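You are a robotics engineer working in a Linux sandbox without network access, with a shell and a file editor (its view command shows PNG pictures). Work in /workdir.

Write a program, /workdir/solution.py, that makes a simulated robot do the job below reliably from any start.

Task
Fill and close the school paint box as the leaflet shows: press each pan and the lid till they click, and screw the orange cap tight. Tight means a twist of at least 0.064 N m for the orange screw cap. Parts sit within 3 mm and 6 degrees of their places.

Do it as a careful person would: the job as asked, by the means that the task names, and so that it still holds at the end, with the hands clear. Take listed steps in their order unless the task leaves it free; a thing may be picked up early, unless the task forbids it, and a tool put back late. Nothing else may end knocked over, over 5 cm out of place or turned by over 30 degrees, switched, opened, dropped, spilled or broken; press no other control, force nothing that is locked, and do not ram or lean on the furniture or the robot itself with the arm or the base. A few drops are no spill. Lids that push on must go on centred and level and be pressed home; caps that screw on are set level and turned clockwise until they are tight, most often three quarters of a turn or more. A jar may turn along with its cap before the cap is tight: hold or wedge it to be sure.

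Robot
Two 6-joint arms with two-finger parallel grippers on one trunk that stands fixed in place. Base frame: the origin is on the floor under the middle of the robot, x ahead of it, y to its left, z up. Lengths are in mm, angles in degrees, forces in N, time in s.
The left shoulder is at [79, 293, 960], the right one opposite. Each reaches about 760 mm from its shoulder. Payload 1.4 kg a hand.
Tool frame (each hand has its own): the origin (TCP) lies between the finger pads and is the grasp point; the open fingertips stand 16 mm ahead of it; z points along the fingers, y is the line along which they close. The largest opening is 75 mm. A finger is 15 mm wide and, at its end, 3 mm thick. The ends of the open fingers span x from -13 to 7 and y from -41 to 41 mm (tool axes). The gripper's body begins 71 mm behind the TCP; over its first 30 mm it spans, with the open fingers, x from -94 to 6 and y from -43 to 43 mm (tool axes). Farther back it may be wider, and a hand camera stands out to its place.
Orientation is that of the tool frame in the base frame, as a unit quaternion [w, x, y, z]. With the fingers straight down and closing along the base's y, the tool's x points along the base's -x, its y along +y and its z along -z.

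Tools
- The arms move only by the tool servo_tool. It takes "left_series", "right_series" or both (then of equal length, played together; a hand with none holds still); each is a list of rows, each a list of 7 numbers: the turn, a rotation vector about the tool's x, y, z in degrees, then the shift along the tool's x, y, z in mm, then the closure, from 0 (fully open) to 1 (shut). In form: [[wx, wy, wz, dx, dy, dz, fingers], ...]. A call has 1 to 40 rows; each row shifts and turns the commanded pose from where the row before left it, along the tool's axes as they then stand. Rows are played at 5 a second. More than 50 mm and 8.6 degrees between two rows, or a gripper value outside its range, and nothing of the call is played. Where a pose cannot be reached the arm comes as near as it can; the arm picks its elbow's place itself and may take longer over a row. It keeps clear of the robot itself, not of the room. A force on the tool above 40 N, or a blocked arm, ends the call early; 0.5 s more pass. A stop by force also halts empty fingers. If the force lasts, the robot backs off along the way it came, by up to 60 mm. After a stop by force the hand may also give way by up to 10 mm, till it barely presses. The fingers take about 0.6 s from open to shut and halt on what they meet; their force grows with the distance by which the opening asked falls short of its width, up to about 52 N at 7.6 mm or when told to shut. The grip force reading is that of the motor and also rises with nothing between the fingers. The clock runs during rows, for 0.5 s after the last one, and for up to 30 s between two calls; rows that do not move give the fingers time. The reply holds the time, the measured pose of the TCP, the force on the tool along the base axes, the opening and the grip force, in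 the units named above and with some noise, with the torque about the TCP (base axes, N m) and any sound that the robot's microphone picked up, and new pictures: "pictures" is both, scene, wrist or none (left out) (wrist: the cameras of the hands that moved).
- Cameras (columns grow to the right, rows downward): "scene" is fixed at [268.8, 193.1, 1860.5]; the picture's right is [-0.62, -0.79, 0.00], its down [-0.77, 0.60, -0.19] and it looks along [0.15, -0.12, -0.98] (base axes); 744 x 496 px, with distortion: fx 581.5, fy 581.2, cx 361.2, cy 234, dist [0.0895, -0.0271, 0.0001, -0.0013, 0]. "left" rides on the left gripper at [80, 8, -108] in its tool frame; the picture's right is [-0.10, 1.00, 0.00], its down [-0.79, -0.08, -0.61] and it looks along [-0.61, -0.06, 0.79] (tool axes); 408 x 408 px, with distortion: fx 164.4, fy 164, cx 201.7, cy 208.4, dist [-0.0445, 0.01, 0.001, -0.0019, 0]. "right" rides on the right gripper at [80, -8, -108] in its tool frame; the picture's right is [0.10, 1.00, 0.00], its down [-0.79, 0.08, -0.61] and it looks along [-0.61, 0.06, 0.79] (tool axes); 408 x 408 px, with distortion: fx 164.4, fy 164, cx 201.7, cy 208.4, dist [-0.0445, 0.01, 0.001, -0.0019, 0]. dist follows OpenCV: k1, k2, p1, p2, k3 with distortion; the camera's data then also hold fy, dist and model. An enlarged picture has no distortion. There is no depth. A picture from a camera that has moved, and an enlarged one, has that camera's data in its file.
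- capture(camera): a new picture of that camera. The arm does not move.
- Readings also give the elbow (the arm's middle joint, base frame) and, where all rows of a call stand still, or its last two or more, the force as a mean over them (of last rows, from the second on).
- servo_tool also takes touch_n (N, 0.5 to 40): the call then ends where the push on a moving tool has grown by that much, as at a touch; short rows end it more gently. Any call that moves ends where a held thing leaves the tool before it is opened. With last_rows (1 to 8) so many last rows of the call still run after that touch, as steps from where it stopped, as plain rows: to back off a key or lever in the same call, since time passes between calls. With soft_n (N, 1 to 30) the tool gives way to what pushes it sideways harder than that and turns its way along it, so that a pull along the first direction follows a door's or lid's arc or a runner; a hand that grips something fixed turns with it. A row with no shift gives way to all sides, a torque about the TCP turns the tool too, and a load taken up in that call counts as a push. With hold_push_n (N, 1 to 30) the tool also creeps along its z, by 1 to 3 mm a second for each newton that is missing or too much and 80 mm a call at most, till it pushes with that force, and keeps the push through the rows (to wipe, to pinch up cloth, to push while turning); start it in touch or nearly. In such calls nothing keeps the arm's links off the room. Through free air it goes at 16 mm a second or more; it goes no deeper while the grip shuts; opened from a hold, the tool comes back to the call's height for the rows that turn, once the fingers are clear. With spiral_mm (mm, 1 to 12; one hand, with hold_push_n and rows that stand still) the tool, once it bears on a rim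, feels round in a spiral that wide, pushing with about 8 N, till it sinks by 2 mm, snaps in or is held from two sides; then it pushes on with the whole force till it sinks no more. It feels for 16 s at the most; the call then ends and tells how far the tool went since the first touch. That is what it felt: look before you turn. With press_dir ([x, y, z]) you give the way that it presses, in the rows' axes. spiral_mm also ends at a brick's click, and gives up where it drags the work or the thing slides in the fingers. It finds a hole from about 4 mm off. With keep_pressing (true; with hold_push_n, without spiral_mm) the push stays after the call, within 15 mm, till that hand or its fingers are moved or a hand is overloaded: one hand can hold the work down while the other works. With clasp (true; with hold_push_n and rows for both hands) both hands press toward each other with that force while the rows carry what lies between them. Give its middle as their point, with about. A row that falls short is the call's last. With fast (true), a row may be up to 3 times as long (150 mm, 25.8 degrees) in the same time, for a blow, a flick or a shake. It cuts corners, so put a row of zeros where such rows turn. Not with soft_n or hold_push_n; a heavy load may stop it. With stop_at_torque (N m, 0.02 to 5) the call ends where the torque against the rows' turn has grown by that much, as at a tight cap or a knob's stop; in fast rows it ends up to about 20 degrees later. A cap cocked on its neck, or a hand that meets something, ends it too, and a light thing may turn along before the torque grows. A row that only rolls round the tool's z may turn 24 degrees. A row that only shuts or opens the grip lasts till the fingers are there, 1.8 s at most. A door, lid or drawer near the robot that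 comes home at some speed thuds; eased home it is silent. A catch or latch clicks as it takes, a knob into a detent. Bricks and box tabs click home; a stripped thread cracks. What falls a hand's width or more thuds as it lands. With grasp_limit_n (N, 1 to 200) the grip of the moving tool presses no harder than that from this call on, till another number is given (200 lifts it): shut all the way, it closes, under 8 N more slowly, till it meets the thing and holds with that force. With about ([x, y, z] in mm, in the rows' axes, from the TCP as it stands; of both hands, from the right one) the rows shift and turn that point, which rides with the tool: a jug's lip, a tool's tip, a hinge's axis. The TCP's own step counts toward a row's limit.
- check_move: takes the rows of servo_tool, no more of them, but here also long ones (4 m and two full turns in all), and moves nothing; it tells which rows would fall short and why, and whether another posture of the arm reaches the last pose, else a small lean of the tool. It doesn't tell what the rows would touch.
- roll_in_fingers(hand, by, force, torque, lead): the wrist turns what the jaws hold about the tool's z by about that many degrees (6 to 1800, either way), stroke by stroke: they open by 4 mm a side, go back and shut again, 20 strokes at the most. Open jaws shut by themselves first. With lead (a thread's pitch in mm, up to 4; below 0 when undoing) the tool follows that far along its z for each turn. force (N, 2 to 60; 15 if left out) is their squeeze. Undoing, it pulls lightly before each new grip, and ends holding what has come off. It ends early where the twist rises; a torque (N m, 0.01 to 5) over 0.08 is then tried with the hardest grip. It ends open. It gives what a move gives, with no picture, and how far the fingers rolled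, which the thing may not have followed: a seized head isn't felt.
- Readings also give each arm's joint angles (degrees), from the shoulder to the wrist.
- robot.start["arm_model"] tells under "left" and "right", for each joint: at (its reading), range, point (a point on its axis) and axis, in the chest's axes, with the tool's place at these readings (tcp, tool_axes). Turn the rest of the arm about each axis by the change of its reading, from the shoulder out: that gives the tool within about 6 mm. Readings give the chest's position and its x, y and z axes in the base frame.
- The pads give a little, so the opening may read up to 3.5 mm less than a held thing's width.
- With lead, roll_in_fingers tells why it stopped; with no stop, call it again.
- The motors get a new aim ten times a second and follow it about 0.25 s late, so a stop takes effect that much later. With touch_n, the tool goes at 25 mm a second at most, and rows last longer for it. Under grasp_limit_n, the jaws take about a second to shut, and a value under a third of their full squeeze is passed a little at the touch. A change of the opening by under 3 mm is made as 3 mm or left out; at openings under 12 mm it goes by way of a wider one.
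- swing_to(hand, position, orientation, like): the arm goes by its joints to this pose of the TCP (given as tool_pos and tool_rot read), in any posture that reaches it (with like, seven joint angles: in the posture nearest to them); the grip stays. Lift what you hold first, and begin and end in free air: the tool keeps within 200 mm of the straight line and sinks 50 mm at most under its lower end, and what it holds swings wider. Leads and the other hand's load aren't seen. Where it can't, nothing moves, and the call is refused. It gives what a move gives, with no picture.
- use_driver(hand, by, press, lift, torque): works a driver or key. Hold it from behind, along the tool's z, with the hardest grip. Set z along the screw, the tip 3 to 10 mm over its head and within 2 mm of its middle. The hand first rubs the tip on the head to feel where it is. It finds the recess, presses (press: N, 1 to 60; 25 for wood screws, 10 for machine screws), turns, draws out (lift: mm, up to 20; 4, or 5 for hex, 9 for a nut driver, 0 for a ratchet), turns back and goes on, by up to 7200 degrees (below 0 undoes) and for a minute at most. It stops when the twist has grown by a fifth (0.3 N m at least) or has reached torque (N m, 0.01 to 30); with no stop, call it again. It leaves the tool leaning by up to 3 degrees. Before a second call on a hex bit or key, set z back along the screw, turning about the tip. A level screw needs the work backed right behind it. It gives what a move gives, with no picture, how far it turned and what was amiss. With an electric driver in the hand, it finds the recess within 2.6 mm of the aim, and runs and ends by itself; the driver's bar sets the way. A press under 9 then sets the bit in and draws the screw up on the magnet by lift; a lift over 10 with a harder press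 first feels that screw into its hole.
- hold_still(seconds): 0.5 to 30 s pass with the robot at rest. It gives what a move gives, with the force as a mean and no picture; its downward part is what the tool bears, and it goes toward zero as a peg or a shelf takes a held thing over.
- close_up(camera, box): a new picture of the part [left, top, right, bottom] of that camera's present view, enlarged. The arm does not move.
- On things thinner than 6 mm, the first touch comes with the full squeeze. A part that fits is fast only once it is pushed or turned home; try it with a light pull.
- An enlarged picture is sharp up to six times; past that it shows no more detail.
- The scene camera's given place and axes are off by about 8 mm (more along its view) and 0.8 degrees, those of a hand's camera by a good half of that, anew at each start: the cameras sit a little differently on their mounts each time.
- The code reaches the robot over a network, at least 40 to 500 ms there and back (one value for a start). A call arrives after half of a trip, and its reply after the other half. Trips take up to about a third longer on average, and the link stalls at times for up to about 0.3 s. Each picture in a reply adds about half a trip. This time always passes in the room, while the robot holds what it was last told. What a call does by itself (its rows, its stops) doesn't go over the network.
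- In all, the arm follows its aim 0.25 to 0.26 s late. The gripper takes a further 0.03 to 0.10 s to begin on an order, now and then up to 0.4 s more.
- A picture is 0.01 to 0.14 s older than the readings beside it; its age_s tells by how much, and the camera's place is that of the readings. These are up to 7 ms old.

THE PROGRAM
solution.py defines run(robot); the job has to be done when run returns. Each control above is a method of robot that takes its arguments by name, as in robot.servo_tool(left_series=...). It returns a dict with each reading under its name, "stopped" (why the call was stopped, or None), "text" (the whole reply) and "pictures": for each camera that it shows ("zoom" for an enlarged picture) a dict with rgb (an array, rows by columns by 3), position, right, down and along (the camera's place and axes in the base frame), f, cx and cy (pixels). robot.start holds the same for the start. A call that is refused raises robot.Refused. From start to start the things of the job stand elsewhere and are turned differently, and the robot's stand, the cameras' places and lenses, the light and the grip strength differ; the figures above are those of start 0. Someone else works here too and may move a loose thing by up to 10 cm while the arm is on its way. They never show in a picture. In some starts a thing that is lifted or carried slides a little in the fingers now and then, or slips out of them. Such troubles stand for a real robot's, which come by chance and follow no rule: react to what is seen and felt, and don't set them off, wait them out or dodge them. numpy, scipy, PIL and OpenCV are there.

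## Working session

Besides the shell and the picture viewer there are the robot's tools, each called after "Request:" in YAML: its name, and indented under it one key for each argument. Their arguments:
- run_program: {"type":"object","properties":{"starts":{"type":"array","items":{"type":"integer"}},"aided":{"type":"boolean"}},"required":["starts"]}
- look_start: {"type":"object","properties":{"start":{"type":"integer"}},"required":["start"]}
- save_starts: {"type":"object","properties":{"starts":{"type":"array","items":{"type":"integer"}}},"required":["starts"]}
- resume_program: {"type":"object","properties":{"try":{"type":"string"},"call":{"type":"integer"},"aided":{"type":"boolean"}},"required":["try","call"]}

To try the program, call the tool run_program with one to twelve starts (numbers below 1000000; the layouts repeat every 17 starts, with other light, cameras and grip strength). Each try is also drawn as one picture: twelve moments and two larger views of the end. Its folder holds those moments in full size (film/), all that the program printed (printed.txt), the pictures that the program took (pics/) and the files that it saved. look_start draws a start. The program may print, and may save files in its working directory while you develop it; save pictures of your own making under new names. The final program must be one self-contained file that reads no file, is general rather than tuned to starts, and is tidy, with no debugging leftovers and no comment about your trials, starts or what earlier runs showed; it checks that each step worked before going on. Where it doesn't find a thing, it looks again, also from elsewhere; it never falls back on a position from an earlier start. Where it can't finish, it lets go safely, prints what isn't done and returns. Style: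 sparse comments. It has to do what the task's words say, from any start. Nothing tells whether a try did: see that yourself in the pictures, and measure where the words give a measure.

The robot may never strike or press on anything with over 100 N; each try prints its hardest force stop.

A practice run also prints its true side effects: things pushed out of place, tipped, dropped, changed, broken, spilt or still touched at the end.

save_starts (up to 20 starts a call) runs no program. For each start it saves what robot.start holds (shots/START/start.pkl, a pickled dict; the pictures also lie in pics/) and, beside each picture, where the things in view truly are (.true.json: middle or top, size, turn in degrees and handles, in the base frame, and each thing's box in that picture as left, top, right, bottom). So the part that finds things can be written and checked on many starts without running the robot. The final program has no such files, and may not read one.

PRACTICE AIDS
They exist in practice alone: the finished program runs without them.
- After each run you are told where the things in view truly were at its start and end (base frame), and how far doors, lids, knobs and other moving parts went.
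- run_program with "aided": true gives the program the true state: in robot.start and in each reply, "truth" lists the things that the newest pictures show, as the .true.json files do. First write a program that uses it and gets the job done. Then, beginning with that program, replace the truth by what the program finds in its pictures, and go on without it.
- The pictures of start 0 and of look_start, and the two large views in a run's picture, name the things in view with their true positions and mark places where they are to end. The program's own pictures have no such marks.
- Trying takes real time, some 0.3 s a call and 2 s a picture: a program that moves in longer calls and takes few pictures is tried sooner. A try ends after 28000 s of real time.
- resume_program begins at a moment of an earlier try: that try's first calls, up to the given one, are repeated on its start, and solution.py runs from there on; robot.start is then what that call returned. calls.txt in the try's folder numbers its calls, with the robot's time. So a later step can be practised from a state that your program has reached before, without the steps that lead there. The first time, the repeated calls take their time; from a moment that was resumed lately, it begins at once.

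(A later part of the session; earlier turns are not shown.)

```bash
cd /workdir && cat src/58_plan.py src/60_bench.py
```

```text
# ---------------------------------------------------------------- planning transfers

TRANSFER = 3.5  # the cost of picking a part up once more


def slant(tools):
    """The cost of fitting a part in with the hand leaning, when the camera sees the box at a flat angle."""
    return (np.arccos(np.clip(-tools[..., 2, 2], -1, 1)) / (30 * DEG)) ** 3


def free_spots(terrain, shape, near, most=14):
    """Places on the board with room to put a part down, beginning with those nearest to a point."""
    room = int(norm(np.sort(shape.half)[1:])) + 7
    spots = grid(BOARD[0] + room, BOARD[1] - room, 0, 6.0).reshape(-1, 3)
    spots = spots[terrain.widened(room).at(spots) < 1]
    spots, kept = spots[np.argsort(norm(spots - near))], []
    while len(spots) and len(kept) < most:
        kept.append(spots[0])
        spots = spots[norm(spots - spots[0]) > 35 + 4 * len(kept)]
    return np.reshape(kept, (-1, 3))


class Plan:
    """The cheapest chain of transfers that takes a part to its goal.

    On the way the part may be put down on the board, to be turned over or taken up by the other hand.
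    togo holds the cost that remains from each free spot and way of resting there.
    """

    def __init__(self, arms, terrain, shape, goal):
        self.arms, self.shape, self.grasps = arms, shape, grasps_of(shape)
        self.terrain, self.roomy, self.goals = terrain, terrain.widened(3), goal @ pose(shape.turns)
        self.spots = free_spots(terrain, shape, apply(inv(arms[0].cal.box), [(430, 0, 752)])[0])
        grasps, turns = self.grasps, facing(YAWS[:, None], TILTS)
        tools = self.goals[:, None] @ grasps.tools
        self.finish = np.array([(strain(arm, tools, grasps.widths, terrain, (1, 7), 2) + slant(tools)).min(0) for arm in arms])
        tools = pose(turns, self.spots[:, None, None] + 16 * Z - turns @ NIP)
        hands = np.array([strain(arm, tools, grasps.widths.max(), self.roomy, (10, 16), 6) for arm in arms], np.float32)
        stances = hands[..., grasps.tilt] + grasps.stance_costs
        self.togo = np.full((len(self.spots), len(RESTS)), np.inf, np.float32)
        for _ in range(4):
            self.onward = self.best_for_grasps((stances + self.togo[:, grasps.rests]).min((1, 2), initial=np.inf))
            held = np.minimum(self.finish, self.onward) + grasps.costs + TRANSFER
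            taken = (stances[..., grasps.level] + held[:, None, None, grasps.grasp[grasps.level]]).min(0)
            for togo, costs in zip(self.togo, taken):
                np.minimum.at(togo, grasps.rests[:, grasps.level].ravel(), costs.ravel().astype(np.float32))

    def best_for_grasps(self, costs):
        best = np.full(self.finish.shape, np.inf)
        for row, values in zip(best, costs):
            np.minimum.at(row, self.grasps.grasp, values.astype(float))
        return best

    def first_grasp(self, place, direct=True, shun=()):
        """The arm to begin with, the part's pose as that grasp counts it, and the grasp's number."""
        grasps, places = self.grasps, place @ pose(self.shape.turns)
        tools = places[:, None] @ grasps.tools
        costs = np.array([strain(arm, tools, grasps.widths, self.roomy, (0, 7, 14)) for arm in self.arms])
        costs += ((np.minimum(self.finish, self.onward) if direct else self.onward) + grasps.costs)[:, None]
        for failed in shun:
            costs += 1.5 * np.exp(-(norm(tools[..., :3, :3] - failed[:3, :3]).max(-1) / 0.3) ** 2)
        side, turn, grasp = np.unravel_index(costs.argmin(), costs.shape)
        self.cost = costs.min()
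        if not np.isfinite(self.cost):
            raise Failure(f"no hand can take the {self.shape.name} to its place")
        return self.arms[side], places[turn], grasp

    def to_goal(self, arm, hold, width):
        """The cost of taking the held part to its goal, and its pose there."""
        tools = self.goals @ inv(hold)
        costs = strain(arm, pose(None, Z) @ tools, width, self.terrain, (0, 7), -3) + slant(tools)
        return costs.min(), self.goals[costs.argmin()]

    def to_spot(self, arm, hold, width):
        """The cost of going on by way of the board, and the held part's pose as it is put down there."""
        closing = hold[1, :3]
        turns = RESTS[:, None] @ rot(closing, np.arange(-45, 46, TURN_STEP) * DEG)
        face, fall, _ = settling(self.shape, turns[..., 2, :])
        rest, lean = np.nonzero((face == np.arange(len(RESTS))[:, None] % 6) & np.isfinite(fall) & (abs(turns @ closing)[..., 2] < 0.3))
        turns = turns[rest, lean]
        heights = -(turns[:, 2] @ np.concatenate(self.shape.hulls).T).min(1)
        places = pose(turns, self.spots[:, None] + heights[:, None] * Z)
        costs = strain(arm, places @ inv(hold), width, self.roomy, (0, 10, 16), 2) + fall[rest, lean]
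        costs += np.minimum(self.togo[:, self.grasps.kinds[rest]], 99)
        if not np.isfinite(costs).any():
            return np.inf, None
        return costs.min(), places[np.unravel_index(costs.argmin(), costs.shape)]


# ---------------------------------------------------------------- the bench and what is on it

IN_FRONT = (500.0, 40.0, 752.0)  # the middle of the table area in which the box is looked for


class Part:
    """A loose part: where it lies, or which arm holds it and how, and the colours seen of its paint."""

    def __init__(self, shape, place):
        self.shape, self.pose = shape, place
        self.holder, self.width, self.home, self.paints = None, 0.0, False, []
        self.hold, self.first_hold, self.views = None, None, []

    @property
    def spot(self):
        return self.pose[:3, 3]

    def cover(self, terrain):
        for hull in self.shape.hulls:
            terrain.add(apply(self.pose, hull))

    def unlikeness(self, other):
        return norm(np.median(self.paints, 0) - np.median(other.paints, 0)) if self.paints and other.paints else 0.3

    def note_paint(self, view, place):
        paint = paint_seen(view, place) if self.shape is PAN else None
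        if paint is not None:
            self.paints.append(paint)


class Bench:
    """Both arms, and what is known of the things in front of them."""

    def __init__(self, robot):
        self.robot, self.parts = robot, []
        self.arms = [Arm(robot, hand, pose(None, IN_FRONT)) for hand in HANDS]
        self.fixed = furniture(pose(None, IN_FRONT))
        self.ceiling = 60.0  # how high things that are not yet found may stand

    def terrain(self, without=None):
        terrain = self.fixed.copy()
        for part in self.parts:
            if part is not without and part.holder is None:
                part.cover(terrain)
        return terrain

    def airspace(self):
        terrain = self.terrain().widened(10)
        return Terrain(np.maximum(terrain.height, self.ceiling)) if self.missing() else terrain

    def missing(self):
        have = collections.Counter(part.shape for part in self.parts)
        return list((collections.Counter(step.shape for step in STEPS) - have).elements())

    def park(self, arm):
        side = SIDE[arm.hand]
        if not arm.parked:
            arm.travel(inv(arm.cal.box) @ pose(facing(side * 50, 10), (245, side * 520, 930)), self.airspace(), opening=OPEN)
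        arm.parked = True

    def use(self, arm):
        for other in self.arms:
            if other is not arm:
                self.park(other)
        arm.parked = False
        return arm

    def nearest_arm(self, point):
        return self.arms[int(apply(self.arms[0].cal.box, [point])[0, 1] < 0)]

    def go_and_see(self, arm, point, distance, earlier=(), lean=-Z):
        """Takes the arm to where it sees the point, steeply and unlike the earlier lines of sight."""
        terrain, options = self.airspace(), []
        for scale, slant in itertools.product((1, 1.3, 1.7), (20, 5)):
            tools, sight, way = arm.vantages(point, scale * distance, terrain, slant)
            cost = 3 * (1 - sight @ lean) + way / 300 + 1.2 * (scale - 1) + (slant < 20) * 0.1
            for before in earlier:
                cost += 2 * np.exp(-(norm(sight - before) / 0.4) ** 2)
            options += zip(cost, tools, sight)
        if not options:
            raise Failure("there is no place to look from")
        _, tool, sight = min(options, key=lambda option: option[0])
        self.use(arm).travel(tool, terrain, opening=OPEN)
        return sight

    def landmarks(self, view):
        """The edges of the box and of the pans that have clicked into it, as far as no part hides them."""
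        pans = [part for part in self.parts if part.home and part.shape is PAN]
        frames = BOX_EDGES
        for pan in pans:
            frames = frames[(abs(frames.points - pan.spot)[:, :2] > np.divide(PAN_SLOT, 2) + 0.5).any(1)]
        cakes = [PAN.edges(view, pan.pose).placed(pan.pose) for pan in pans]
        edges = Edges.join([frames] + [cake[cake.points[:, 2] > 17.5][::2] for cake in cakes])
        for part in self.parts:
            place = view.tool @ part.hold if part.holder is view.arm else part.pose
            if norm(place[:2, 3]) < 220:
                edges = edges[~part.shape.hides(place, view.eye, edges.points + 0.7 * unit(view.eye - edges.points))]
        return edges

    def sight_box(self, arm, middle=None, radius=0.0, learn=True):
        """A picture of the box or a part of it, with the camera's pose corrected by it if view.sure."""
        view = arm.look(corners((-62, -110, 10), (62, 110, 10)), 5) if middle is None else arm.look(middle, radius)
        view.sure = arm.find_box(view, self.landmarks(view), learn)
        return view

    def locate_box(self):
        earlier = []
        for arm, shift in zip(self.arms * 3, (0, 0, 150, -150, 300, -300)):
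            earlier.append(self.go_and_see(arm, shift * Y, 380, earlier))
            wide = arm.look(shift * Y, 260)
            for guess in box_guesses(wide, 200 + abs(shift), 3.0):
                close = arm.look(apply(guess, corners((-62, -110, 10), (62, 110, 10))), 25)
                fit = Fit(lambda *_: BOX_EDGES, [close], guess, sigmas(15, 4), (10, 8, 6, 4, 2, 1, 1))
                if fit.share > 0.75 and fit.support > 100:
                    box = pose(None, IN_FRONT + fit.pose[:3, 3] * (1, 1, 0))
                    for each in self.arms:
                        each.cal.box = box
                    self.fixed = furniture(box)
                    return
        raise Failure("the box was not found")

    def start_up(self):
        for arm in self.arms:
            self.park(arm)
            arm.find_fingers()
        self.locate_box()
        for arm in self.arms:
            earlier = []
            for distance in (260, 200, 380, 200, 260):
                earlier.append(self.go_and_see(arm, 0 * X, distance, earlier))
                self.sight_box(arm)
            if len(arm.cal.sightings) < 3:
                raise Failure(f"the {arm.hand} camera does not make out the box")

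    def two_views(self, point, distance, radius):
        arm, earlier, views = self.nearest_arm(point), [], []
        for _ in range(2):
            earlier.append(self.go_and_see(arm, point, distance, earlier))
            views.append(arm.look(point, radius))
        return views

    def add(self, shape, views, fit):
        """Takes a part into the list, unless it is there already."""
        if any(norm(part.spot - fit.pose[:3, 3]) < 12 for part in self.parts):
            return
        part = Part(shape, fit.pose)
        for k, view in enumerate(views):
            part.note_paint(view, fit.seen_by(view, k))
        if shape not in self.missing():
            twins = [other for other in self.parts if other.shape is shape and not other.home]
            if not twins:
                return
            self.parts.remove(min(twins, key=part.unlikeness))
        self.parts.append(part)

    def inspect(self, point):
        views = self.two_views(point, 210, 42)
        found = identify(views, point)
        if found:
            self.add(found[0], views, found[1])

    def explained(self, point):
        """Whether a known part, or the box, accounts for edges around this point."""
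        inside = [abs(apply(inv(part.pose), [point])[0]) < part.shape.half + 9 for part in self.parts]
        return (abs(point[:2]) < BOX_HALF + 12).all() or any(flags.all() for flags in inside)

    def scan(self, points, least=0.35, earlier=()):
        """Looks at the table around these points, and inspects what it finds there until no part is missing."""
        tiles = []
        for point in points:
            arm = self.nearest_arm(point)
            self.go_and_see(arm, point, 300, earlier)
            if norm(point) < 300:
                self.sight_box(arm)
            tiles.append((arm.look(point, 125), point))
        for view, _ in tiles:
            view.cam = view.arm.cal.camera(view.q)
        for shape in STREAKS:
            streaks = [streak(view, point, 150, *STREAKS[shape][:2]) for view, point in tiles if shape in self.missing()]
            for length, place in sorted(streaks, key=lambda found: -found[0])[:3]:
                if length and shape in self.missing():
                    radius = norm(shape.half) + 15
                    views = self.two_views(place[:3, 3], 2 * radius, radius)
                    fit = fit_long(shape, views, place[:3, 3])
                    if fit and fit.share > 0.55:
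                        self.add(shape, views, fit)
        spots = [(score * (0.6 if point[0] < -232 else 1), point) for view, middle in tiles
                 for score, point in enclosed_spots(view, middle, 150) if -260 < point[0] < 165]
        queue = []
        for score, point in sorted(spots, key=lambda spot: -spot[0]):
            if score > least and not self.explained(point) and all(norm(point - other) > 24 for other in queue):
                queue.append(point)
        count = len(self.missing())
        for point in sorted(queue[:count], key=lambda p: p[1]) + queue[count:count + 8]:
            if any(shape in SKETCHES for shape in self.missing()) and not self.explained(point):
                self.inspect(point)

    def survey(self):
        """Searches the whole table, each time from other places, until all parts are found."""
        for shift, least, earlier in ((0, 0.35, ()), (75, 0.25, [-Z]), (-40, 0.2, [unit(X - Z)])):
            if self.missing():
                rows = [y + shift for y in (380, 230, 80, -80, -230, -380)] + [-455] * (shift > 0)
                self.scan([np.array([x, y, 0.0]) for y in rows for x in (-145, 40)], least, earlier)
        if self.missing():
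            raise Failure("not found: " + ", ".join(shape.name for shape in self.missing()))
        self.ceiling = 30.0

    def look_again(self, part):
        """Finds a part anew that is not, or may not be, as it was last seen."""
        self.parts.remove(part)
        point = part.spot * (1, 1, 0) + 6 * Z
        if part.shape in SKETCHES:
            self.inspect(point)
        for offsets in ([0 * X], [90 * Y, -90 * Y]):
            if self.missing():
                self.scan([point + offset for offset in offsets])
        self.survey()

    def part_for(self, step):
        """The part that a step asks for. Pans are told apart by matching all their colours at once."""
        parts = [part for part in self.parts if part.shape is step.shape and not part.home]
        if step.shape is not PAN:
            return parts[0]
        names = list(PAINTS)[-len(parts):]
        costs = [[norm(np.median(part.paints, 0) - PAINTS[name]) ** 2 if part.paints else 0 for part in parts] for name in names]
        return parts[linear_sum_assignment(costs)[1][0]]
```

```bash
cd /workdir && cat src/70_job.py; cat dev/dbg.py dev/z1.py dev/build.py
```

```text
# ---------------------------------------------------------------- the job

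def widest_opening(tool, width, terrain, gaps):
    """The widest of the openings, each a gap more than the width, at which the fingers meet nothing new."""
    room = [terrain.clearance(apply(tool, hand_points(width + extra))) for extra in (0, *gaps)]
    fitting = itertools.takewhile(lambda k: room[k + 1] > min(room[0] - 1, 0), range(len(gaps)))
    return min(width + gaps[max(fitting, default=0)], OPEN)


class Job:
    def __init__(self, robot):
        self.bench, self.done = Bench(robot), []

    def carry_out(self):
        self.bench.start_up()
        self.bench.survey()
        for step in STEPS:
            self.fit_in(step)
            if step.shape is CAP:
                self.tighten(self.bench.part_for(step))
            self.done.append(step)

    def fit_in(self, step):
        """Moves the step's part, one transfer at a time, until it is seen to sit in its place."""
        bench, failed = self.bench, []
        for _ in range(14):
            held = [part for part in bench.parts if part.holder]
            part = held[0] if held else bench.part_for(step)
            plan = Plan(bench.arms, bench.terrain(part), part.shape, step.goal)
            try:
                if not part.holder:
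                    self.take(part, plan, step, failed)
                if self.deliver(part, plan, step):
                    return
            except Setback:
                self.recover(part)
        raise Failure(f"the {step.name} does not go in")

    def recover(self, part):
        for arm in self.bench.arms:
            if not arm.parked:
                if part.holder is arm and arm.opening < part.width - 7:
                    part.holder, part.pose = None, arm.tool @ part.hold
                if part.holder is not arm:
                    arm.grip(max(arm.asked, 30), may_stop=True)
                arm.slide(raised(arm.tool, 35), pace=12, may_stop=True)
        if not part.holder:
            self.bench.look_again(part)

    def take(self, part, plan, step, failed):
        arm, place, number = plan.first_grasp(part.pose, part.shape is not PAN or bool(part.paints), failed)
        grasp, part.width = plan.grasps.tools[number], plan.grasps.widths[number]
        failed.append(place @ grasp)
        opening = widest_opening(place @ grasp, part.width, plan.roomy, (7, 10, 14))
        self.bench.use(arm).travel(backed(place @ grasp, 32), self.bench.airspace(), opening=opening)
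        for height in (12, 0, 0):
            view = arm.look(apply(place, part.shape.corners), 12 if height else 6)
            fit = track(part.shape, view, place, sigmas((4, 4, 2.5), (2, 2, 5)), Z)
            if fit.share < 0.5:
                raise Setback("the part is not where it was")
            place = fit.pose
            part.note_paint(view, place)
            if norm(gap(arm.tool, place @ grasp)[:3]) > 1.2:
                arm.slide(backed(place @ grasp, height), pace=10)
                arm.settle()
        arm.grip(0, grasp_limit_n=step.grip)
        if abs(arm.opening - part.width + 1.5) > 4.5:
            arm.let_go(opening)
            raise Setback("the fingers missed the part")
        part.pose, part.holder, part.views = place, arm, []
        part.hold = part.first_hold = moved(inv(grasp), gap(inv(grasp), inv(arm.tool) @ place) * (1, 0, 1, 0, 1, 0))
        arm.slide(raised(arm.cal.tool(arm.goal), 30), pace=12)
        self.check_hold(part)

    def check_hold(self, part):
        """Measures how the part sits between the fingers, from all pictures since it last slid.

        The pictures tell little of its distance, so it is taken to slide only up or down.
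        """
        arm, model = part.holder, unhidden(part.shape, self.bench.terrain())
        view = arm.look(apply(arm.tool @ part.hold, part.shape.corners), 7)
        view.cam, view.frame = arm.cal.mount(), view.tool
        across = np.r_[np.cross(Y, unit(part.hold[:3, 3] - view.eye)), 0, 0, 0]
        spread = np.diag(sigmas(0.4, (0.7, 2.5, 0.7)) ** 2) + np.outer(across, across)
        steady = Fit(model, [view], part.hold, spread, (1.5, 1, 0.7))
        if steady.share < 0.8:
            down = np.r_[view.tool[2, :3] * (4, 0, 4), 0, 0, 0]
            loose = spread + np.outer(down, down) + np.diag(sigmas(0, (0, 8, 0)) ** 2)
            slid = track(part.shape, view, part.hold, loose, Y, model)
            if slid.share > 0.6 and slid.merit > steady.merit + 0.2 * steady.count:
                part.hold, part.first_hold, part.views = slid.pose, slid.pose, []
        part.views = part.views[-3:] + [view]
        part.hold = Fit(model, part.views, part.hold, spread, (1.5, 1, 0.7), part.first_hold).pose

    def deliver(self, part, plan, step):
        """Takes the held part to its goal, or else to a spot on the board. Returns whether it is home."""
        direct, goal = plan.to_goal(part.holder, part.hold, part.width)
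        detour, place = plan.to_spot(part.holder, part.hold, part.width)
        if direct <= min(detour, 99) and part is self.bench.part_for(step) and (part.shape is not PAN or part.paints):
            return self.insert(part, plan, step, goal)
        self.put_down(part, plan, part.pose if place is None else place)
        return False

    def bring(self, part, place):
        carried = apply(part.hold, part.shape.rim)
        part.holder.travel(place @ inv(part.hold), self.bench.airspace(), carried, above=20)
        self.check_hold(part)

    def release(self, part, terrain, gaps):
        """Lets go and rises in stages, opening wider as the room allows, so that nothing is lifted along."""
        arm = part.holder
        part.pose, part.holder = arm.tool @ part.hold, None
        arm.let_go(widest_opening(arm.tool, part.width, terrain, gaps))
        for height in (5, 7, 20):
            wedged = arm.opening > arm.asked + 1.5
            wider = widest_opening(arm.tool, part.width, terrain, (*gaps, 20))
            arm.rise(height, opening=max(wider, arm.opening + 4 if wedged else arm.asked))

    def put_down(self, part, plan, place):
        arm = part.holder
        self.bring(part, raised(place, 22))
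        arm.slide(raised(place, 5) @ inv(part.hold), pace=10)
        arm.settle(1.5)
        arm.slide(raised(place, -3) @ inv(part.hold), pace=3)
        self.release(part, plan.roomy, (7, 10, 16))
        if np.sort(abs(part.pose[2, :3]))[1] > 0.12:
            self.bench.look_again(part)

    def offset(self, part, place, learn=True):
        """The step from where the held part is seen to be to the given pose."""
        arm = part.holder
        self.check_hold(part)
        view = self.bench.sight_box(arm, place[:3, 3], max(75, norm(part.shape.half)), learn)
        return gap(view.tool @ part.hold, place)

    def insert(self, part, plan, step, goal):
        arm, hover = part.holder, raised(goal, step.depth + 6)
        self.bring(part, raised(goal, 28))
        self.bench.sight_box(arm, goal[:3, 3], 110)
        clicks = arm.clicks
        for radius in (1.2, 1.8, 2.4):
            if not np.isfinite(plan.to_goal(arm, part.hold, part.width)[0]):
                raise Setback("the part has slid in the fingers")
            self.line_up(part, hover)
            arm.wiggle_down(step.depth + 12, radius)
            miss = self.offset(part, goal, learn=False)
            if arm.clicks > clicks or (miss[2] > -0.55 * step.depth and norm(miss[:2]) < 2.5):
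                break
            arm.slide(raised(arm.cal.tool(arm.goal), step.depth + 12), pace=6)
        else:
            raise Setback("the part does not enter its place")
        if part.shape in CLICKING and arm.clicks == clicks:
            arm.press(goal[:3, 3], (6, 12, 16, 19, 22, 25))
        self.release(part, plan.terrain, (3.5, 5, 7, 10))
        part.pose, part.home = goal, part.shape is not CAP
        return True

    def line_up(self, part, place):
        arm = part.holder
        arm.slide(place @ inv(part.hold), pace=10)
        arm.settle()
        for _ in range(4):
            miss = self.offset(part, place)
            if abs(miss[:2]).max() < 0.6 and abs(miss[2]) < 2 and abs(miss[3:]).max() * norm(part.shape.half) < 0.8:
                break
            arm.nudge(0.7 * carry_over(place[:3, 3], arm.tool[:3, 3]) @ miss)
            arm.follow([arm.goal])

    def stroke_for(self, cap):
        """The arm and the tool poses, in clockwise order, with which the cap can be turned farthest at a time."""
        grasps, terrain, options = grasps_of(CAP), self.bench.terrain(cap).widened(1), []
        angles = -np.arange(48) * TURN_STEP * DEG
        tools = pose(rot(Z, angles), cap.spot - 2 * Z)[:, None] @ grasps.tools
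        for arm in self.bench.arms:
            costs = strain(arm, tools, grasps.widths, terrain, (0, 9, 12), 2) + grasps.costs
            worst = costs
            for length in range(1, 19):
                worst = np.maximum(worst, np.roll(costs, -length, 0))
                first, grasp = np.unravel_index(worst.argmin(), worst.shape)
                options.append((worst.min() + 16 / length, arm, np.roll(tools[:, grasp], -first, 0)[:length + 1]))
        cost, arm, stroke = min(options, key=lambda option: option[0])
        if not np.isfinite(cost):
            raise Failure("no hand can turn the cap")
        return arm, pose(None, 2 * Z - cap.spot) @ stroke

    def tighten(self, cap):
        """Turns the cap stroke by stroke, with a light push, until it has sunk and resists."""
        arm, stroke = self.stroke_for(cap)
        opening, turned, stops = 2 * CAP.half[0] + 9, 0.0, 0
        self.bench.use(arm).travel(pose(None, cap.spot + 25 * Z) @ stroke[0], self.bench.airspace(), opening=opening)
        while stops < 2:
            if turned > 1100 * DEG:
                raise Failure("the cap does not get tight")
            for _ in range(3):
                fit = track(CAP, arm.look(apply(cap.pose, CAP.corners), 8), cap.pose, sigmas((3, 3, 1.5), 1), Z)
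                if fit.share > 0.5:
                    cap.pose = pose(None, fit.pose[:3, 3])
                if norm(gap(arm.tool, cap.pose @ stroke[0])[:3]) < 1:
                    break
                arm.slide(cap.pose @ stroke[0], pace=8)
                arm.settle()
            arm.grip(0, grasp_limit_n=24)
            start, commands = arm.tool, []
            for arm.goal in arm.cal.joints(cap.pose @ stroke)[0]:
                commands.append(arm.goal + arm.trim + arm.load(-4 * Z, cap.spot))
            arm.play(commands[:1] * 2)
            stop = arm.play(commands[1:] + commands[-1:] * 2, may_stop=True, stop_at_torque=0.16)
            angle = -gap(start, arm.tool)[5]
            turned, stops = turned + angle, stops + 1 if stop else 0
            arm.let_go(opening)
            back = stroke[:max(round(angle / (TURN_STEP * DEG)), 1)][::-1]
            arm.follow(arm.cal.joints(cap.pose @ back)[0])
            arm.settle()
        arm.rise(32)
        cap.home = True

    def stand_clear(self):
        for arm in self.bench.arms:
            self.bench.park(arm)


def run(robot):
    job = Job(robot)
    try:
        job.carry_out()
    except (Failure, Setback, robot.Refused) as reason:
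        print(f"Stopped: {reason}. Not done:", ", ".join(step.name for step in STEPS[len(job.done):]))
    job.stand_clear()
import pickle,time,inspect as _insp,traceback
np.set_printoptions(precision=1,suppress=True,linewidth=200)
LOG=[]; OUT=open('trace.txt','w',buffering=1); JOB=[None]; CALLS=[0]; BRIEF=[]
def dg(s): return np.r_[s[:3],s[3:]/DEG]
def now(): return max(a.reply['time'] for a in JOB[0].bench.arms) if JOB[0] else 0
def P(*a): print(f'[{now():.0f}|{len(LOG)-1}]',*a,file=OUT)
def B(*a): P('**',*a); BRIEF.append(f'[{now():.0f}] '+' '.join(map(str,a)))
def tl(T): return round(np.arccos(np.clip(-T[2,2],-1,1))/DEG)
def wrap(owner,name,before=None,after=None):
    f=getattr(owner,name) if not isinstance(owner,dict) else owner[name]
    def g(*a,**k):
        if before: before(*a,**k)
        r=f(*a,**k)
        if after: after(r,*a,**k)
        return r
    if isinstance(owner,dict): owner[name]=g
    else: setattr(owner,name,g)
def callers():
    f=_insp.currentframe(); o=[]
    while f:
        if f.f_code.co_name not in('g','callers','<lambda>','_look','_play','_sb'): o.append(f.f_code.co_name)
        f=f.f_back
    return o
def _v(r,self,pic,cam): self.jpg=cv2.imencode('.jpg',pic['rgb'][...,::-1],[1,95,cv2.IMWRITE_JPEG_SAMPLING_FACTOR,cv2.IMWRITE_JPEG_SAMPLING_FACTOR_444])[1]
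wrap(View,'__init__',after=_v)
def _look(v,self,*a,**k):
    v.log=dict(tag='<'.join(callers()[:2]),jpg=v.jpg,bgr=True,f=v.f,centre=v.centre,cam=v.cam,tool=v.tool,opening=v.opening,hand=self.hand,q=v.q,time=self.reply['time'],truth=self.truth); LOG.append(v.log)
wrap(Arm,'look',after=_look)
def _track(f,shape,v,place,*a):
    if 'check_hold' in v.log['tag']: P('   slid?',round(f.share,2),f.count,dg(gap(place,f.pose))); return
    v.log.update(uv=v.pixels(shape.edges(v,f.pose).placed(f.pose).points)[0].astype('f4'),share=f.share,shape=shape.name,start=place,pose=f.pose,fcam=v.cam)
    P('   track',v.log['tag'],round(f.share,2),f.count,dg(gap(place,f.pose)),'open',v.opening)
wrap(globals(),'track',after=_track)
def _ch0(s,part,*a): part.was=part.hold
def _ch(r,s,part,*a):
    v=part.views[-1]; m=unhidden(part.shape,s.bench.terrain()); f=Fit(m,[v],part.hold,sigmas(.001,.001),(.7,))
    v.log.update(uv=v.pixels(m(v,part.hold).placed(part.hold).points)[0].astype('f4'),share=f.share,shape=part.shape.name,start=part.was,pose=part.hold,first=part.first_hold,fcam=v.cam)
    P('   hold',v.log['tag'][11:],round(f.share,2),f.count,len(part.views),dg(gap(part.was,part.hold)),'open',v.opening)
wrap(Job,'check_hold',before=_ch0,after=_ch)
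TRUTH={}
def _listen(r,s,reply):
    for t in reply.get('truth') or []: TRUTH[t['name']]=t
    s.truth=reply.get('truth')
wrap(Arm,'listen',after=_listen)
def _box(ok,self,v,edges,learn=True):
    v.log.update(uv=v.pixels(edges.points)[0].astype('f4'),share=v.fit.share,ok=ok,learn=learn,fcam=v.cam,info=v.fit.info)
    P('   box',self.hand[0],ok,round(v.fit.share,2),v.fit.count,dg(gap(np.eye(4),v.fit.pose)))
wrap(Arm,'find_box',after=_box)
def _id(r,views,point):
    for k,v in enumerate(views):
        v.log.update(spot=point)
        if r: T=r[1].seen_by(v,k); v.log.update(uv=v.pixels(r[0].edges(v,T).placed(T).points)[0].astype('f4'),share=r[1].share,shape=r[0].name,pose=r[1].pose)
    P('  identify',point,r and (r[0].name,round(r[1].share,2),r[1].pose[:3,3],180-tl(r[1].pose)))
wrap(globals(),'identify',after=_id)
def _note(r,self,reply):
    ex=[l[:110] for l in reply['text'].split('\n') if l and not l.startswith(('time','left_','right_','chest','left joints','right joints'))]
    if JOB[0] and (reply.get('stopped') or any('heard' in e or 'reach' in e for e in ex)): (P if all('snap' in e or 'torque' in e for e in ex) else B)('  !!',self.hand,callers()[2:5],ex)
wrap(Arm,'note',after=_note)
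def FM(a): return np.array(a.reply[a.hand+'_wrist_force']),np.array(a.reply[a.hand+'_moment'])*100
wrap(Job,'__init__',after=lambda r,s,robot:JOB.__setitem__(0,s))
wrap(Job,'fit_in',before=lambda s,step:P('=====',step.name,'cpu',round(time.process_time())))
wrap(Plan,'first_grasp',after=lambda r,s,place,*a:P('plan',r[0].hand,'at',place[:3,3],'w',s.grasps.widths[r[2]],'tilt',tl(r[1]@s.grasps.tools[r[2]]),'cost',round(s.cost,1),'g',s.grasps.tools[r[2]][:3,3]))
wrap(Job,'take',after=lambda r,s,part,*a:P(' taken',part.holder.opening,'paint',part.paints and (np.median(part.paints,0)*100).round()))
wrap(Job,'put_down',before=lambda s,part,plan,place:P(' put_down',place[:3,3],'tilt',tl(place@inv(part.hold)),'up',place[2,:3]))
wrap(Job,'insert',before=lambda s,part,plan,step,goal:P(' insert tilt',tl(goal@inv(part.hold))))
def _off(r,s,part,place,*a,**k):
    LOG[-1].update(part=moved(place,-r),hold=part.hold,vtool=LOG[-1].get('fcam',LOG[-1]['cam'])@inv(part.holder.cal.mount()),step=STEPS[len(s.done)].name); P('  offset',dg(r),'F',FM(part.holder)[0])
wrap(Job,'offset',after=_off)
wrap(Arm,'press',after=lambda r,a,*x:P('  pressed clicks',a.clicks,*FM(a)))
wrap(Arm,'let_go',before=lambda a,o:P('  let_go',o,*FM(a)))
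wrap(Bench,'look_again',before=lambda s,part:P(' look_again',part.shape.name,part.spot))
wrap(Bench,'scan',before=lambda s,pts,*a:P(' scan',len(pts),[x.name for x in s.missing()]))
wrap(Job,'stroke_for',after=lambda r,s,cap:P(' stroke',r[0].hand,len(r[1]),tl(r[1][0]),r[1][0][:3,3]))
def _sb(self,*a): Exception.__init__(self,*a); B('SETBACK',str(a[0])[:90],callers()[:4])
Setback.__init__=_sb
def save(**kw): pickle.dump(LOG,open('log.pkl','wb'))
_run=run
def run(robot):
    try: _run(robot)
    except Exception: B(traceback.format_exc()[-700:])
    finally:
        save(); print('\n'.join(BRIEF[:8])); print('done',len(JOB[0].done),'cpu',round(time.process_time()),'clicks',sum(a.clicks for a in JOB[0].bench.arms))
# experiment: body limit + slot searches
STEPS_ALL=list(STEPS)
def body_map(job,n):
    rng=np.random.default_rng(int(job.bench.arms[0].reply['time']*1000)); out=[]
    for arm in job.bench.arms:
        k=0
        job.bench.use(arm).travel(inv(arm.cal.box)@pose(facing(-SIDE[arm.hand]*20,5),(400,SIDE[arm.hand]*150,860)),job.bench.airspace())
        while k<n:
            p=np.array([rng.uniform(200,520),SIDE[arm.hand]*rng.uniform(-300,250),rng.uniform(750,830)])
            T=pose(facing(rng.uniform(-180,180),rng.uniform(-38,53)),p); q,st=joints(arm.hand,T)
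            if st>STRETCH or (q<JOINT_LOW).any() or (q>JOINT_HIGH).any(): continue
            if q[0]*SIDE[arm.hand]>-35*DEG and rng.random()<.8: continue
            q0=joints(arm.hand,arm.aim)[0]; A=chain(arm.hand,q0+np.linspace(0,1,5)[:,None]*(q-q0))[0]; S=inv(A[:-1])@A[1:]
            r=job.bench.robot.check_move(**{arm.hand+'_series':np.c_[log(S)/DEG,S[:,:3,3],np.zeros(4)].round(4).tolist()})
            out.append((arm.hand,q,T,r['text'])); k+=1
    pickle.dump(out,open('body.pkl','wb'))
def spiral(arm,depth,radius,turns=4,per=8):
    tool=arm.cal.tool(arm.goal); n=turns*per; k=np.arange(1,n+7); r=radius*np.minimum(k/n,(n+6-k)/6); a=2*np.pi*k/per
    path=[moved(tool,(ri*np.cos(ai),ri*np.sin(ai),-depth,0,0,.35*DEG*ri*np.sin(1.7*ai))) for ri,ai in zip(r,a)]
    arm.follow(arm.cal.joints(np.array(path))[0])
def insert(self,part,plan,step,goal):
    arm,hover=part.holder,raised(goal,step.depth+4); P(' insert tilt',tl(goal@inv(part.hold)),arm.hand)
    self.bring(part,raised(goal,28)); self.bench.sight_box(arm,goal[:3,3],110); clicks=arm.clicks
    self.line_up(part,hover); m=self.offset(part,hover); ref=moved(arm.tool,carry_over(hover[:3,3],arm.tool[:3,3])@m); z=lambda:np.round((arm.tool@part.hold)[:3,3]-(ref@part.hold)[:3,3]+(step.depth+4)*Z,1)
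    for off in ((0,0),(2,0),(-2,0),(0,2),(0,-2),(2,2),(-3,-2)):
        for method in ('own','built'):
            if arm.clicks>clicks: break
            arm.slide(moved(ref,(*off,0)),pace=6); arm.settle(.5,4); s=f' {method} {off} start {z()}'
            if method=='own':
                arm.wiggle_down(step.depth+5,1.2,8); s+=f' wig {z()}'
                for R in (4,7):
                    spiral(arm,0,R); s+=f' R{R} {z()}'
                    if z()[2]<2.5: break
                P('TRY',s,'F',FM(arm)[0]); arm.slide(raised(arm.cal.tool(arm.goal),step.depth+8),pace=6)
            else:
                t=arm.reply['time']; c=float(np.clip(1-arm.asked/OPEN,0,1))
                arm.note(arm.robot.servo_tool(**{arm.hand+'_series':[[0,0,0,0,0,0,c]]*3},hold_push_n=6,spiral_mm=4,press_dir=(-arm.read[2,:3]).tolist()))
                P('TRY',s,'end',z(),'F',FM(arm)[0],round(arm.reply['time']-t),[l[:200] for l in arm.reply['text'].split('\n') if l and not l.startswith(('time','left_','right_','chest','left joints','right joints'))])
                if arm.clicks>clicks: break
                arm.aim,arm.goal,arm.trim=arm.read,arm.q,np.zeros(6); arm.slide(raised(arm.tool,18),pace=6); arm.anchor()
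    for R in (4,7,9):
        if arm.clicks>clicks: break
        self.line_up(part,hover); arm.wiggle_down(step.depth+5,1.2,8); spiral(arm,0,R); self.offset(part,goal,learn=False)
        arm.press(goal[:3,3],(6,12,16,19,22))
        if arm.clicks==clicks: arm.trim=0*arm.trim; arm.slide(raised(arm.tool,12),pace=6)
    self.offset(part,goal,learn=False)
    self.release(part,plan.terrain,(3.5,5,7,10)); part.pose,part.home=goal,True
    return True
Job.insert=insert
def carry_out(self):
    self.bench.start_up(); body_map(self,60); self.bench.survey()
    for step in STEPS[:3]: self.fit_in(step); self.done.append(step)
Job.carry_out=carry_out
import glob,sys
s=''.join(open(f).read() for f in sorted(glob.glob('/workdir/src/[0-9]*.py')))
for f in sys.argv[1:]: s+='\n\n'+open(f).read()
open('/workdir/solution.py','w').write(s); compile(s,'solution.py','exec'); print(len(s.split('\n')),'lines')
```

```bash
cd /workdir && ls runs | tail -12 && sed -n 1,140p runs/022_start4/trace.txt | cut -c1-210
```

```text
020_start12
020_start2
020_start3
020_start4
020_start7
021_start15
021_start5
022_start15
022_start16
022_start2
022_start4
022_start9
[18|4]    box l True 0.99 779 [-3.1 -9.2 -5.8  1.6 -1.8  0.9]
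[22|5]    box l True 0.98 744 [ 1.2 -5.3  1.3 -0.8 -1.3  0.3]
[26|6]    box l True 0.99 792 [ 0.  -1.   0.2 -0.3 -0.   0.1]
[30|7]    box l True 0.97 691 [-0.2  0.1  0.4  0.   0.   0.1]
[32|8]    box l True 0.95 780 [-0.  -0.4  0.6 -0.  -0.1  0. ]
[42|9]    box r True 0.93 716 [-13.8 -15.8  -6.4  -1.8   4.2   1.6]
[47|10]    box r True 0.87 792 [ 0.8 -3.1  2.5 -0.6  0.5 -0. ]
[51|11]    box r True 0.96 792 [-0.6 -2.6 -1.5 -0.1 -0.1 -0.2]
[54|12]    box r True 0.95 702 [ 1.   5.2  1.   0.3 -0.   0.2]
[58|13]    box r True 0.82 792 [-0.  -0.3  0.1 -0.  -0.2 -0.1]
[96|13]  scan 12 ['pan', 'pan', 'pan', 'pan', 'pan', 'pan', 'pan', 'pan', 'pan', 'pan', 'pan', 'pan', 'well', 'cap', 'brush', 'eraser', 'dabber', 'lid']
[131|16]    box l True 0.99 574 [-1.   0.5 -0.6  0.1 -0.  -0. ]
[134|18]    box l True 0.99 334 [-0.1 -0.1 -0.1  0.  -0.1 -0.2]
[138|20]    box l True 0.99 703 [-0.6  1.1 -0.2  0.   0.1  0. ]
[142|22]    box l True 0.99 792 [ 1.1  1.7 -0.1 -0.  -0.1  0.1]
[150|24]    box r True 0.94 719 [-4.1 -2.1 -1.1 -0.2  0.4 -0. ]
[154|26]    box r True 0.95 792 [-0.  -1.7 -0.5 -0.1  0.1 -0.1]
[158|28]    box r True 0.97 397 [-1.  -2.7 -0.8 -0.2  0.1 -0.1]
[161|30]    box r True 0.96 487 [ 0.4 -1.3  0.1 -0.1  0.1 -0.1]
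[202|39]   identify [  -7.5 -413.8    5. ] ('pan', 0.86, array([  -6.6, -415. ,    7.8]), 1)
[212|41]   identify [  87.5 -412.5    5. ] ('pan', 0.93, array([  87.7, -415.5,    7.5]), 2)
[219|43]   identify [-187.5 -398.8    5. ] ('pan', 0.91, array([-187.8, -403.2,   -4. ]), 0)
[225|45]   identify [-163.8 -353.8    5. ] ('pan', 0.81, array([-163.6, -355.2,    4.9]), 53)
[234|47]   identify [  12.5 -326.2    5. ] ('pan', 0.91, array([  11.8, -328.5,    8. ]), 1)
[241|49]   identify [ -98.8 -273.8    5. ] ('pan', 0.95, array([ -98.5, -274. ,    8. ]), 1)
[248|51]   identify [-146.2 -273.8    5. ] ('pan', 0.71, array([-144.7, -271.1,    8.6]), 0)
[255|53]   identify [  35.  -258.8    5. ] ('pan', 0.92, array([  36.1, -260.1,    7.6]), 1)
[262|55]   identify [  13.8 -193.8    5. ] ('pan', 0.87, array([  14. , -194.7,    7.2]), 1)
[269|57]   identify [ -53.8 -191.2    5. ] ('pan', 0.88, array([ -55. , -193.3,    8.8]), 1)
[276|59]   identify [-172.5 -183.8    5. ] ('pan', 0.89, array([-172.3, -183.4,   -4.1]), 1)
[283|61]   identify [-108.8 -181.2    5. ] ('pan', 0.79, array([-109.4, -180.4,    7.7]), 1)
[290|63]   identify [-127.5  -66.2    5. ] ('cap', 0.87, array([-125.2,  -67.1,    5.5]), 1)
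[304|65]   identify [-12.5 215.    5. ] ('eraser', 0.94, array([-11.9, 214.5,   8. ]), 2)
[313|67]   identify [-218.8  222.5    5. ] ('well', 0.93, array([-216.7,  222.7,    2.7]), 180)
[320|69]   identify [-78.8 438.8   5. ] ('dabber', 0.93, array([-77.8, 438.6,   1.9]), 90)
[320|69] ===== white pan cpu 24
[320|69] plan right at [-144.7 -271.1    8.6] w 32.0 tilt 0 cost 6.7 g [-0.   0.  13.4]
[330|70]    track take<fit_in 0.87 84 [ 0.3  0.1 -0.4 -0.3 -0.5 -0.1] open 45.9
[335|71]    track take<fit_in 0.75 84 [ 0.6  0.  -0.4 -0.2 -0.1 -0. ] open 45.9
[341|72]    track take<fit_in 0.75 65 [ 0.4 -0.2 -0.8 -0.1  0.5 -0.3] open 45.9
[348|73]    hold take 0.87 39 1 [-0.3 -0.1 -0.1  0.1  0.1 -0.1] open 31.3
[348|73]  taken 31.3 paint [92. 90. 92.]
[348|73]  put_down [-105.     1.     7.5] tilt 0 up [0. 0. 1.]
[354|74]    hold bring 0.84 39 2 [-0.   0.   0.   0.   0.1 -0.1] open 31.3
[358|74]   let_go 48.0 [0.3 0.5 2.2] [-1. -2. -1.]
[365|74] plan left at [-105.2    1.5    6.4] w 32.0 tilt 7 cost 2.7 g [-1.5  0.  17.8]
[376|75]    track take<fit_in 0.9 84 [ 0.2 -0.9  1.8 -0.2 -0.1 -0.2] open 45.9
[382|76]    track take<fit_in 0.84 72 [-0.1 -0.1 -0.1 -0.3 -1.1  0.4] open 45.9
[388|77]    track take<fit_in 0.71 72 [-0.4 -1.8 -0.9  0.3 -0.9  0.3] open 45.9
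[393|78]    slid? 0.79 42 [-0.3  0.2 -0.2  0.  -0.6  0.1]
[393|78]    hold take 0.79 42 1 [-0.3  0.2 -0.2  0.  -0.5  0.1] open 30.9
[393|78]  taken 30.9 paint [91. 89. 90.]
[393|78]  insert tilt 7 left
[396|79]    hold bring 0.78 42 2 [-0.   0.   0.   0.1  0.  -0. ] open 30.9
[396|80]    box l True 0.97 256 [ 0.3 -1.  -0.  -0.   0.   0. ]
[403|81]    hold offset 0.89 42 3 [ 0.   0.  -0.1  0.   1.8  0. ] open 30.9
[403|82]    box l True 0.96 191 [ 0.3 -1.1  0.1 -0.  -0.   0. ]
[403|82]   offset [ 1.8 -1.5  2.8 -1.9 -0.6  0.2] F [-1.6  0.3 -1.5]
[405|83]    hold offset 0.9 42 4 [ 0.1  0.  -0.   0.1  0.3 -0. ] open 30.9
[405|84]    box l True 0.98 213 [ 1.   0.1  0.3 -0.1  0.   0.1]
[405|84]   offset [ 1.5  1.4  0.9 -1.  -0.1  0.2] F [ 0.1 -0.7 -0.4]
[408|85]    hold offset 0.92 42 4 [ 0.   0.  -0.   0.   0.2 -0. ] open 30.9
[408|86]    box l True 0.97 221 [ 1.   0.3  0.   0.  -0.   0.1]
[408|86]   offset [ 0.8  1.5  0.2 -0.6 -0.1 -0.1] F [ 3.5 -1.4 -0.7]
[410|87]    hold offset 0.89 42 4 [0.  0.  0.  0.  0.1 0. ] open 30.9
[410|88]    box l True 0.98 219 [ 0.6 -0.2  0.4 -0.   0.   0.1]
[410|88]   offset [-0.4 -0.7 -0.3 -0.2  0.1 -0.2] F [ 1.9 -0.9 -0.2]
[412|89]    hold offset 0.91 42 4 [ 0.  0. -0. -0.  0.  0.] open 30.9
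[412|90]    box l True 0.97 218 [ 0.2 -0.5  0.2 -0.  -0.   0. ]
[412|90]   offset [-0.1 -0.7 -0.  -0.1  0.1 -0.2] F [ 0.4 -1.1 -0.3]
[432|90] TRY  own (0, 0) start [ 0.2 -0.2  8.4] wig [ 0.3 -1.2  0.2] R4 [-0.3 -0.7  0.1] F [-1.3  1.9  0.9]
[458|90] TRY  built (0, 0) start [ 0.1 -0.4 10.1] end [ 2.8 -3.3  1.6] F [ 3.5 -1.8  7.6] 19 ['the left tool went since the first touch: [0.4, 0.2, -0.9]']
[478|90] TRY  own (2, 0) start [ 1.9 -0.4  8.9] wig [ 0.7 -0.4  0.1] R4 [ 0.7 -0.5  0.2] F [-2.5  0.9 -0.1]
[506|90] TRY  built (2, 0) start [ 0.8 -0.1  8.8] end [ 4.6 -2.8  1. ] F [-1.5  2.2  7.1] 19 ['the left tool went since the first touch: [0.3, 0.3, -1.0]']
[527|90] TRY  own (-2, 0) start [-2.4 -0.1  8.3] wig [-2.1  0.3  3.5] R4 [-1.  -0.2  0.7] F [-1.1  0.5 -0.2]
[554|90] TRY  built (-2, 0) start [-2.4  0.4  8.3] end [ 0.5  0.3 -2. ] F [-3.8  1.7  8.8] 20 ['the left tool went since the first touch: [0.0, -0.3, -0.2]']
[571|90] TRY  own (0, 2) start [0.  1.7 8.7] wig [1.3 1.4 3.2] R4 [0.1 0.5 0.1] F [-0.2 -0.2  0.1]
[598|90] TRY  built (0, 2) start [ 1.4  1.7 11.3] end [3.3 0.3 0.9] F [-6.   2.5  7.6] 19 ['the left tool went since the first touch: [0.2, -0.6, -0.9]']
[628|90] TRY  own (0, -2) start [-0.2 -2.4  9.7] wig [ 1.2 -2.9  3.5] R4 [ 2.8 -3.6  3.5] R7 [ 3.3 -4.   3.4] F [-1.8  0.5  0.9]
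[656|90] TRY  built (0, -2) start [ 0.1 -2.3  8.9] end [ 0.7 -2.4 -1.7] F [ 0.  -1.2  7.1] 20 ['the left tool went since the first touch: [-0.5, 1.0, -3.9]']
[685|90] TRY  own (2, 2) start [1.3 2.7 8.2] wig [3.2 1.9 3.5] R4 [4.3 0.4 3.5] R7 [1.3 0.2 1.5] F [-2.1  1.2  0.1]
[712|90] TRY  built (2, 2) start [1.9 2.4 8.9] end [5.  0.8 1.2] F [0.  0.4 8.6] 19 ['the left tool went since the first touch: [0.3, -0.6, -0.8]']
[742|90] TRY  own (-3, -2) start [-4.4 -1.2  7.5] wig [-4.1 -1.9  3.5] R4 [-2.8 -3.8  3.6] R7 [-2.3 -4.8  3.6] F [-1.8  1.1 -0.2]
[768|90] TRY  built (-3, -2) start [-3.7 -1.8  7.5] end [-2.  -3.4  4.1] F [ 0.6 -0.8  6.5] 18 ['the left tool went since the first touch: [0.0, -0.1, -0.2]']
[776|91]    hold offset 0.24 42 4 [-0.  0.  0. -0. -0.  0.] open 30.9
[776|92]    box l True 0.98 217 [ 1.1 -0.1 -0.2  0.  -0.   0. ]
[776|92]   offset [ 1.4  0.4  0.4  0.2 -0.3  0.1] F [ 0.3 -0.3  0.7]
[779|93]    hold offset 0.25 42 4 [ 0.   0.  -0.  -0.  -0.1  0.1] open 30.9
[779|94]    box l True 0.98 214 [ 0.8 -0.5 -0.3 -0.  -0.  -0. ]
[779|94]   offset [ 0.7 -0.2  1.   0.1 -0.  -0. ] F [ 7.8 -3.8 -0.1]
[781|95]    hold offset 0.92 42 4 [ 0.5  0.   0.6 -0.   0.2 -0. ] open 30.9
[781|96]    box l True 0.99 214 [ 0.8 -0.3 -0.3  0.  -0.  -0. ]
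[781|96]   offset [ 0.7 -0.6  1.1 -0.1 -0.  -0.1] F [-1.   1.6  0.1]
[784|97]    hold offset 0.88 42 4 [-0.  0.  0.  0. -0.  0.] open 30.9
[784|98]    box l True 0.98 226 [ 0.6 -0.4  0.  -0.   0.   0. ]
[784|98]   offset [-0.7  0.1 -0.7 -0.   0.1 -0. ] F [ 1.5 -0.2  0.6]
[798|99]    hold offset 0.88 30 4 [ 0.  0.  0. -0.  0. -0.] open 30.9
[798|100]    box l True 0.97 203 [ 0.1 -0.5 -0.1 -0.   0.  -0. ]
[798|100]   offset [-0.  -0.1 -1.1 -0.2  0.  -0.2] F [-3.1  1.1  0.5]
[803|100]   !! left ['follow', 'press', 'insert'] ['heard: snap']
[803|100]   pressed clicks 1 [-3.9  1.5 14.2] [  2. -26.   9.]
[803|101]    hold offset 0.86 26 4 [ 0.   0.  -0.  -0.   0.1  0. ] open 30.9
[803|102]    box l True 0.93 201 [-0.8  0.3 -3.4  0.2  0.3  0.1]
[803|102]   offset [-0.   0.6  0.9  0.  -0.2 -0.1] F [-3.9  1.5 14.2]
[803|102]   let_go 42.0 [-3.9  1.5 14.2] [  2. -26.   9.]
[811|102] ===== yellow pan cpu 27
[811|102] plan right at [ -98.5 -274.     8. ] w 22.0 tilt 37 cost 7.0 g [ 0.   7.  15.5]
[819|103]    track take<fit_in 0.94 76 [ 1.4  0.2 -0.3 -0.2  0.1  0. ] open 36.0
[824|104]    track take<fit_in 0.83 76 [-0.  -0.4 -0.2 -0.1  0.3 -0.2] open 36.0
[830|105]    track take<fit_in 0.68 76 [ 1.7 -1.7 -1.  -0.1 -0.1  0.5] open 36.0
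[839|106]    hold take 0.8 37 1 [ 0.4 -0.1  0.2  0.  -0.9  0.1] open 20.7
[839|106]  taken 20.7 paint [102.  82.  21.]
[839|106]  insert tilt 36 right
[842|107]    slid? 0.61 36 [ 0.2  0.1  0.1  0.1 -1.1 -0.1]
[842|107]    hold bring 0.54 37 2 [ 0.   0.  -0.   0.1  0.2 -0. ] open 20.7
[842|108]    box r True 0.9 464 [ 2.5  1.4 -0.4  0.1  0.2  0. ]
[849|109]    slid? 0.76 36 [ 0.2  0.3 -0.4  0.3  0.1  0.3]
[849|109]    hold offset 0.63 37 3 [ 0.   0.  -0.1  0.2  0.   0.1] open 20.7
[849|110]    box r True 0.89 310 [ 2.3  1.5 -0.8  0.1  0.2 -0. ]
[849|110]   offset [ 1.5  2.1 -0.1  0.1 -0.1 -0.1] F [-6.2 -5.3  0.5]
[852|111]    slid? 0.75 36 [ 0.1  0.4 -0.3  0.   0.   0.2]
[852|111]    hold offset 0.66 37 4 [ 0.1  0.1 -0.1  0.3 -0.   0.2] open 20.7
[852|112]    box r True 0.89 310 [ 1.6  1.7 -0.7  0.   0.2 -0. ]
[852|112]   offset [1.1 1.6 1.3 0.  0.2 0.1] F [-0.1  0.3  0.5]
[854|113]    hold offset 0.81 37 4 [ 0.   0.  -0.   0.   0.1  0. ] open 20.7
[854|114]    box r True 0.9 309 [ 1.5  1.3 -0.8  0.   0.1 -0. ]
[854|114]   offset [-0.5  0.1 -1.   0.   0.1  0.1] F [-1.2 -1.2  1. ]
[854|115]    slid? 0.84 37 [ 0.2 -0.  -0.3  0.2  0.   0.1]
[854|115]    hold offset 0.83 37 4 [ 0.   0.  -0.1  0.1 -0.   0.2] open 20.7
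[854|116]    box r True 0.91 309 [ 1.3  1.2 -0.7  0.   0.1  0. ]
[854|116]   offset [-0.4  0.1 -1.   0.1  0.1  0.3] F [-1.2 -1.2  1. ]
[883|116] TRY  own (0, 0) start [ 0.6 -0.   9.5] wig [1.8 1.1 5.6] R4 [2.1 1.3 4.8] R7 [2.7 1.4 5.4] F [-1.1  0.2 -0.3]
[910|116] TRY  built (0, 0) start [ 0.7  0.7 10.5] end [ 1.5 -0.4 -1. ] F [-3.  -0.4  8.7] 19 ['the right tool went since the first touch: [0.4, -0.1, -0.5]']
[940|116] TRY  own (2, 0) start [1.8 0.6 8.2] wig [2.9 0.3 1.7] R4 [6.6 2.6 3.8] R7 [5.1 1.2 3.7] F [ 0.1 -1.5 -0.2]
[968|116] TRY  built (2, 0) start [1.  0.2 7.1] end [4.7 0.7 0.1] F [-0.7  3.6  8.1] 20 ['the right tool went since the first touch: [0.3, 0.1, -0.1]']
[996|116] TRY  own (-2, 0) start [-2.2  0.1  9.4] wig [-0.5  1.4  7.5] R4 [1.2 3.1 4. ] R7 [-0.1  1.9  3.7] F [ 0.  -0.3  0. ]
[1024|116] TRY  built (-2, 0) start [-1.3  1.  10.7] end [-0.6  4.8  3.6] F [-0.6 -1.1  7.7] 19 ['the right tool went since the first touch: [0.2, -0.5, 0.4]']
[1054|116] TRY  own (0, 2) start [-0.1  1.8  7.8] wig [2.2 3.1 4.5] R4 [2.6 3.1 4. ] R7 [2.5 1.8 2.4] F [-0.6  0.8  0.2]
[1081|116] TRY  built (0, 2) start [0.  1.7 8.3] end [ 3.6  0.3 -0.7] F [-3.8 -0.2  9.7] 19 ['the right tool went since the first touch: [0.1, -0.2, -0.2]']
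[1111|116] TRY  own (0, -2) start [ 0.7 -3.   9.7] wig [ 2.2 -1.6  3.8] R4 [ 3.3 -2.   3.6] R7 [ 4.6 -1.9  4.5] F [ 4.   5.  -0.5]
```

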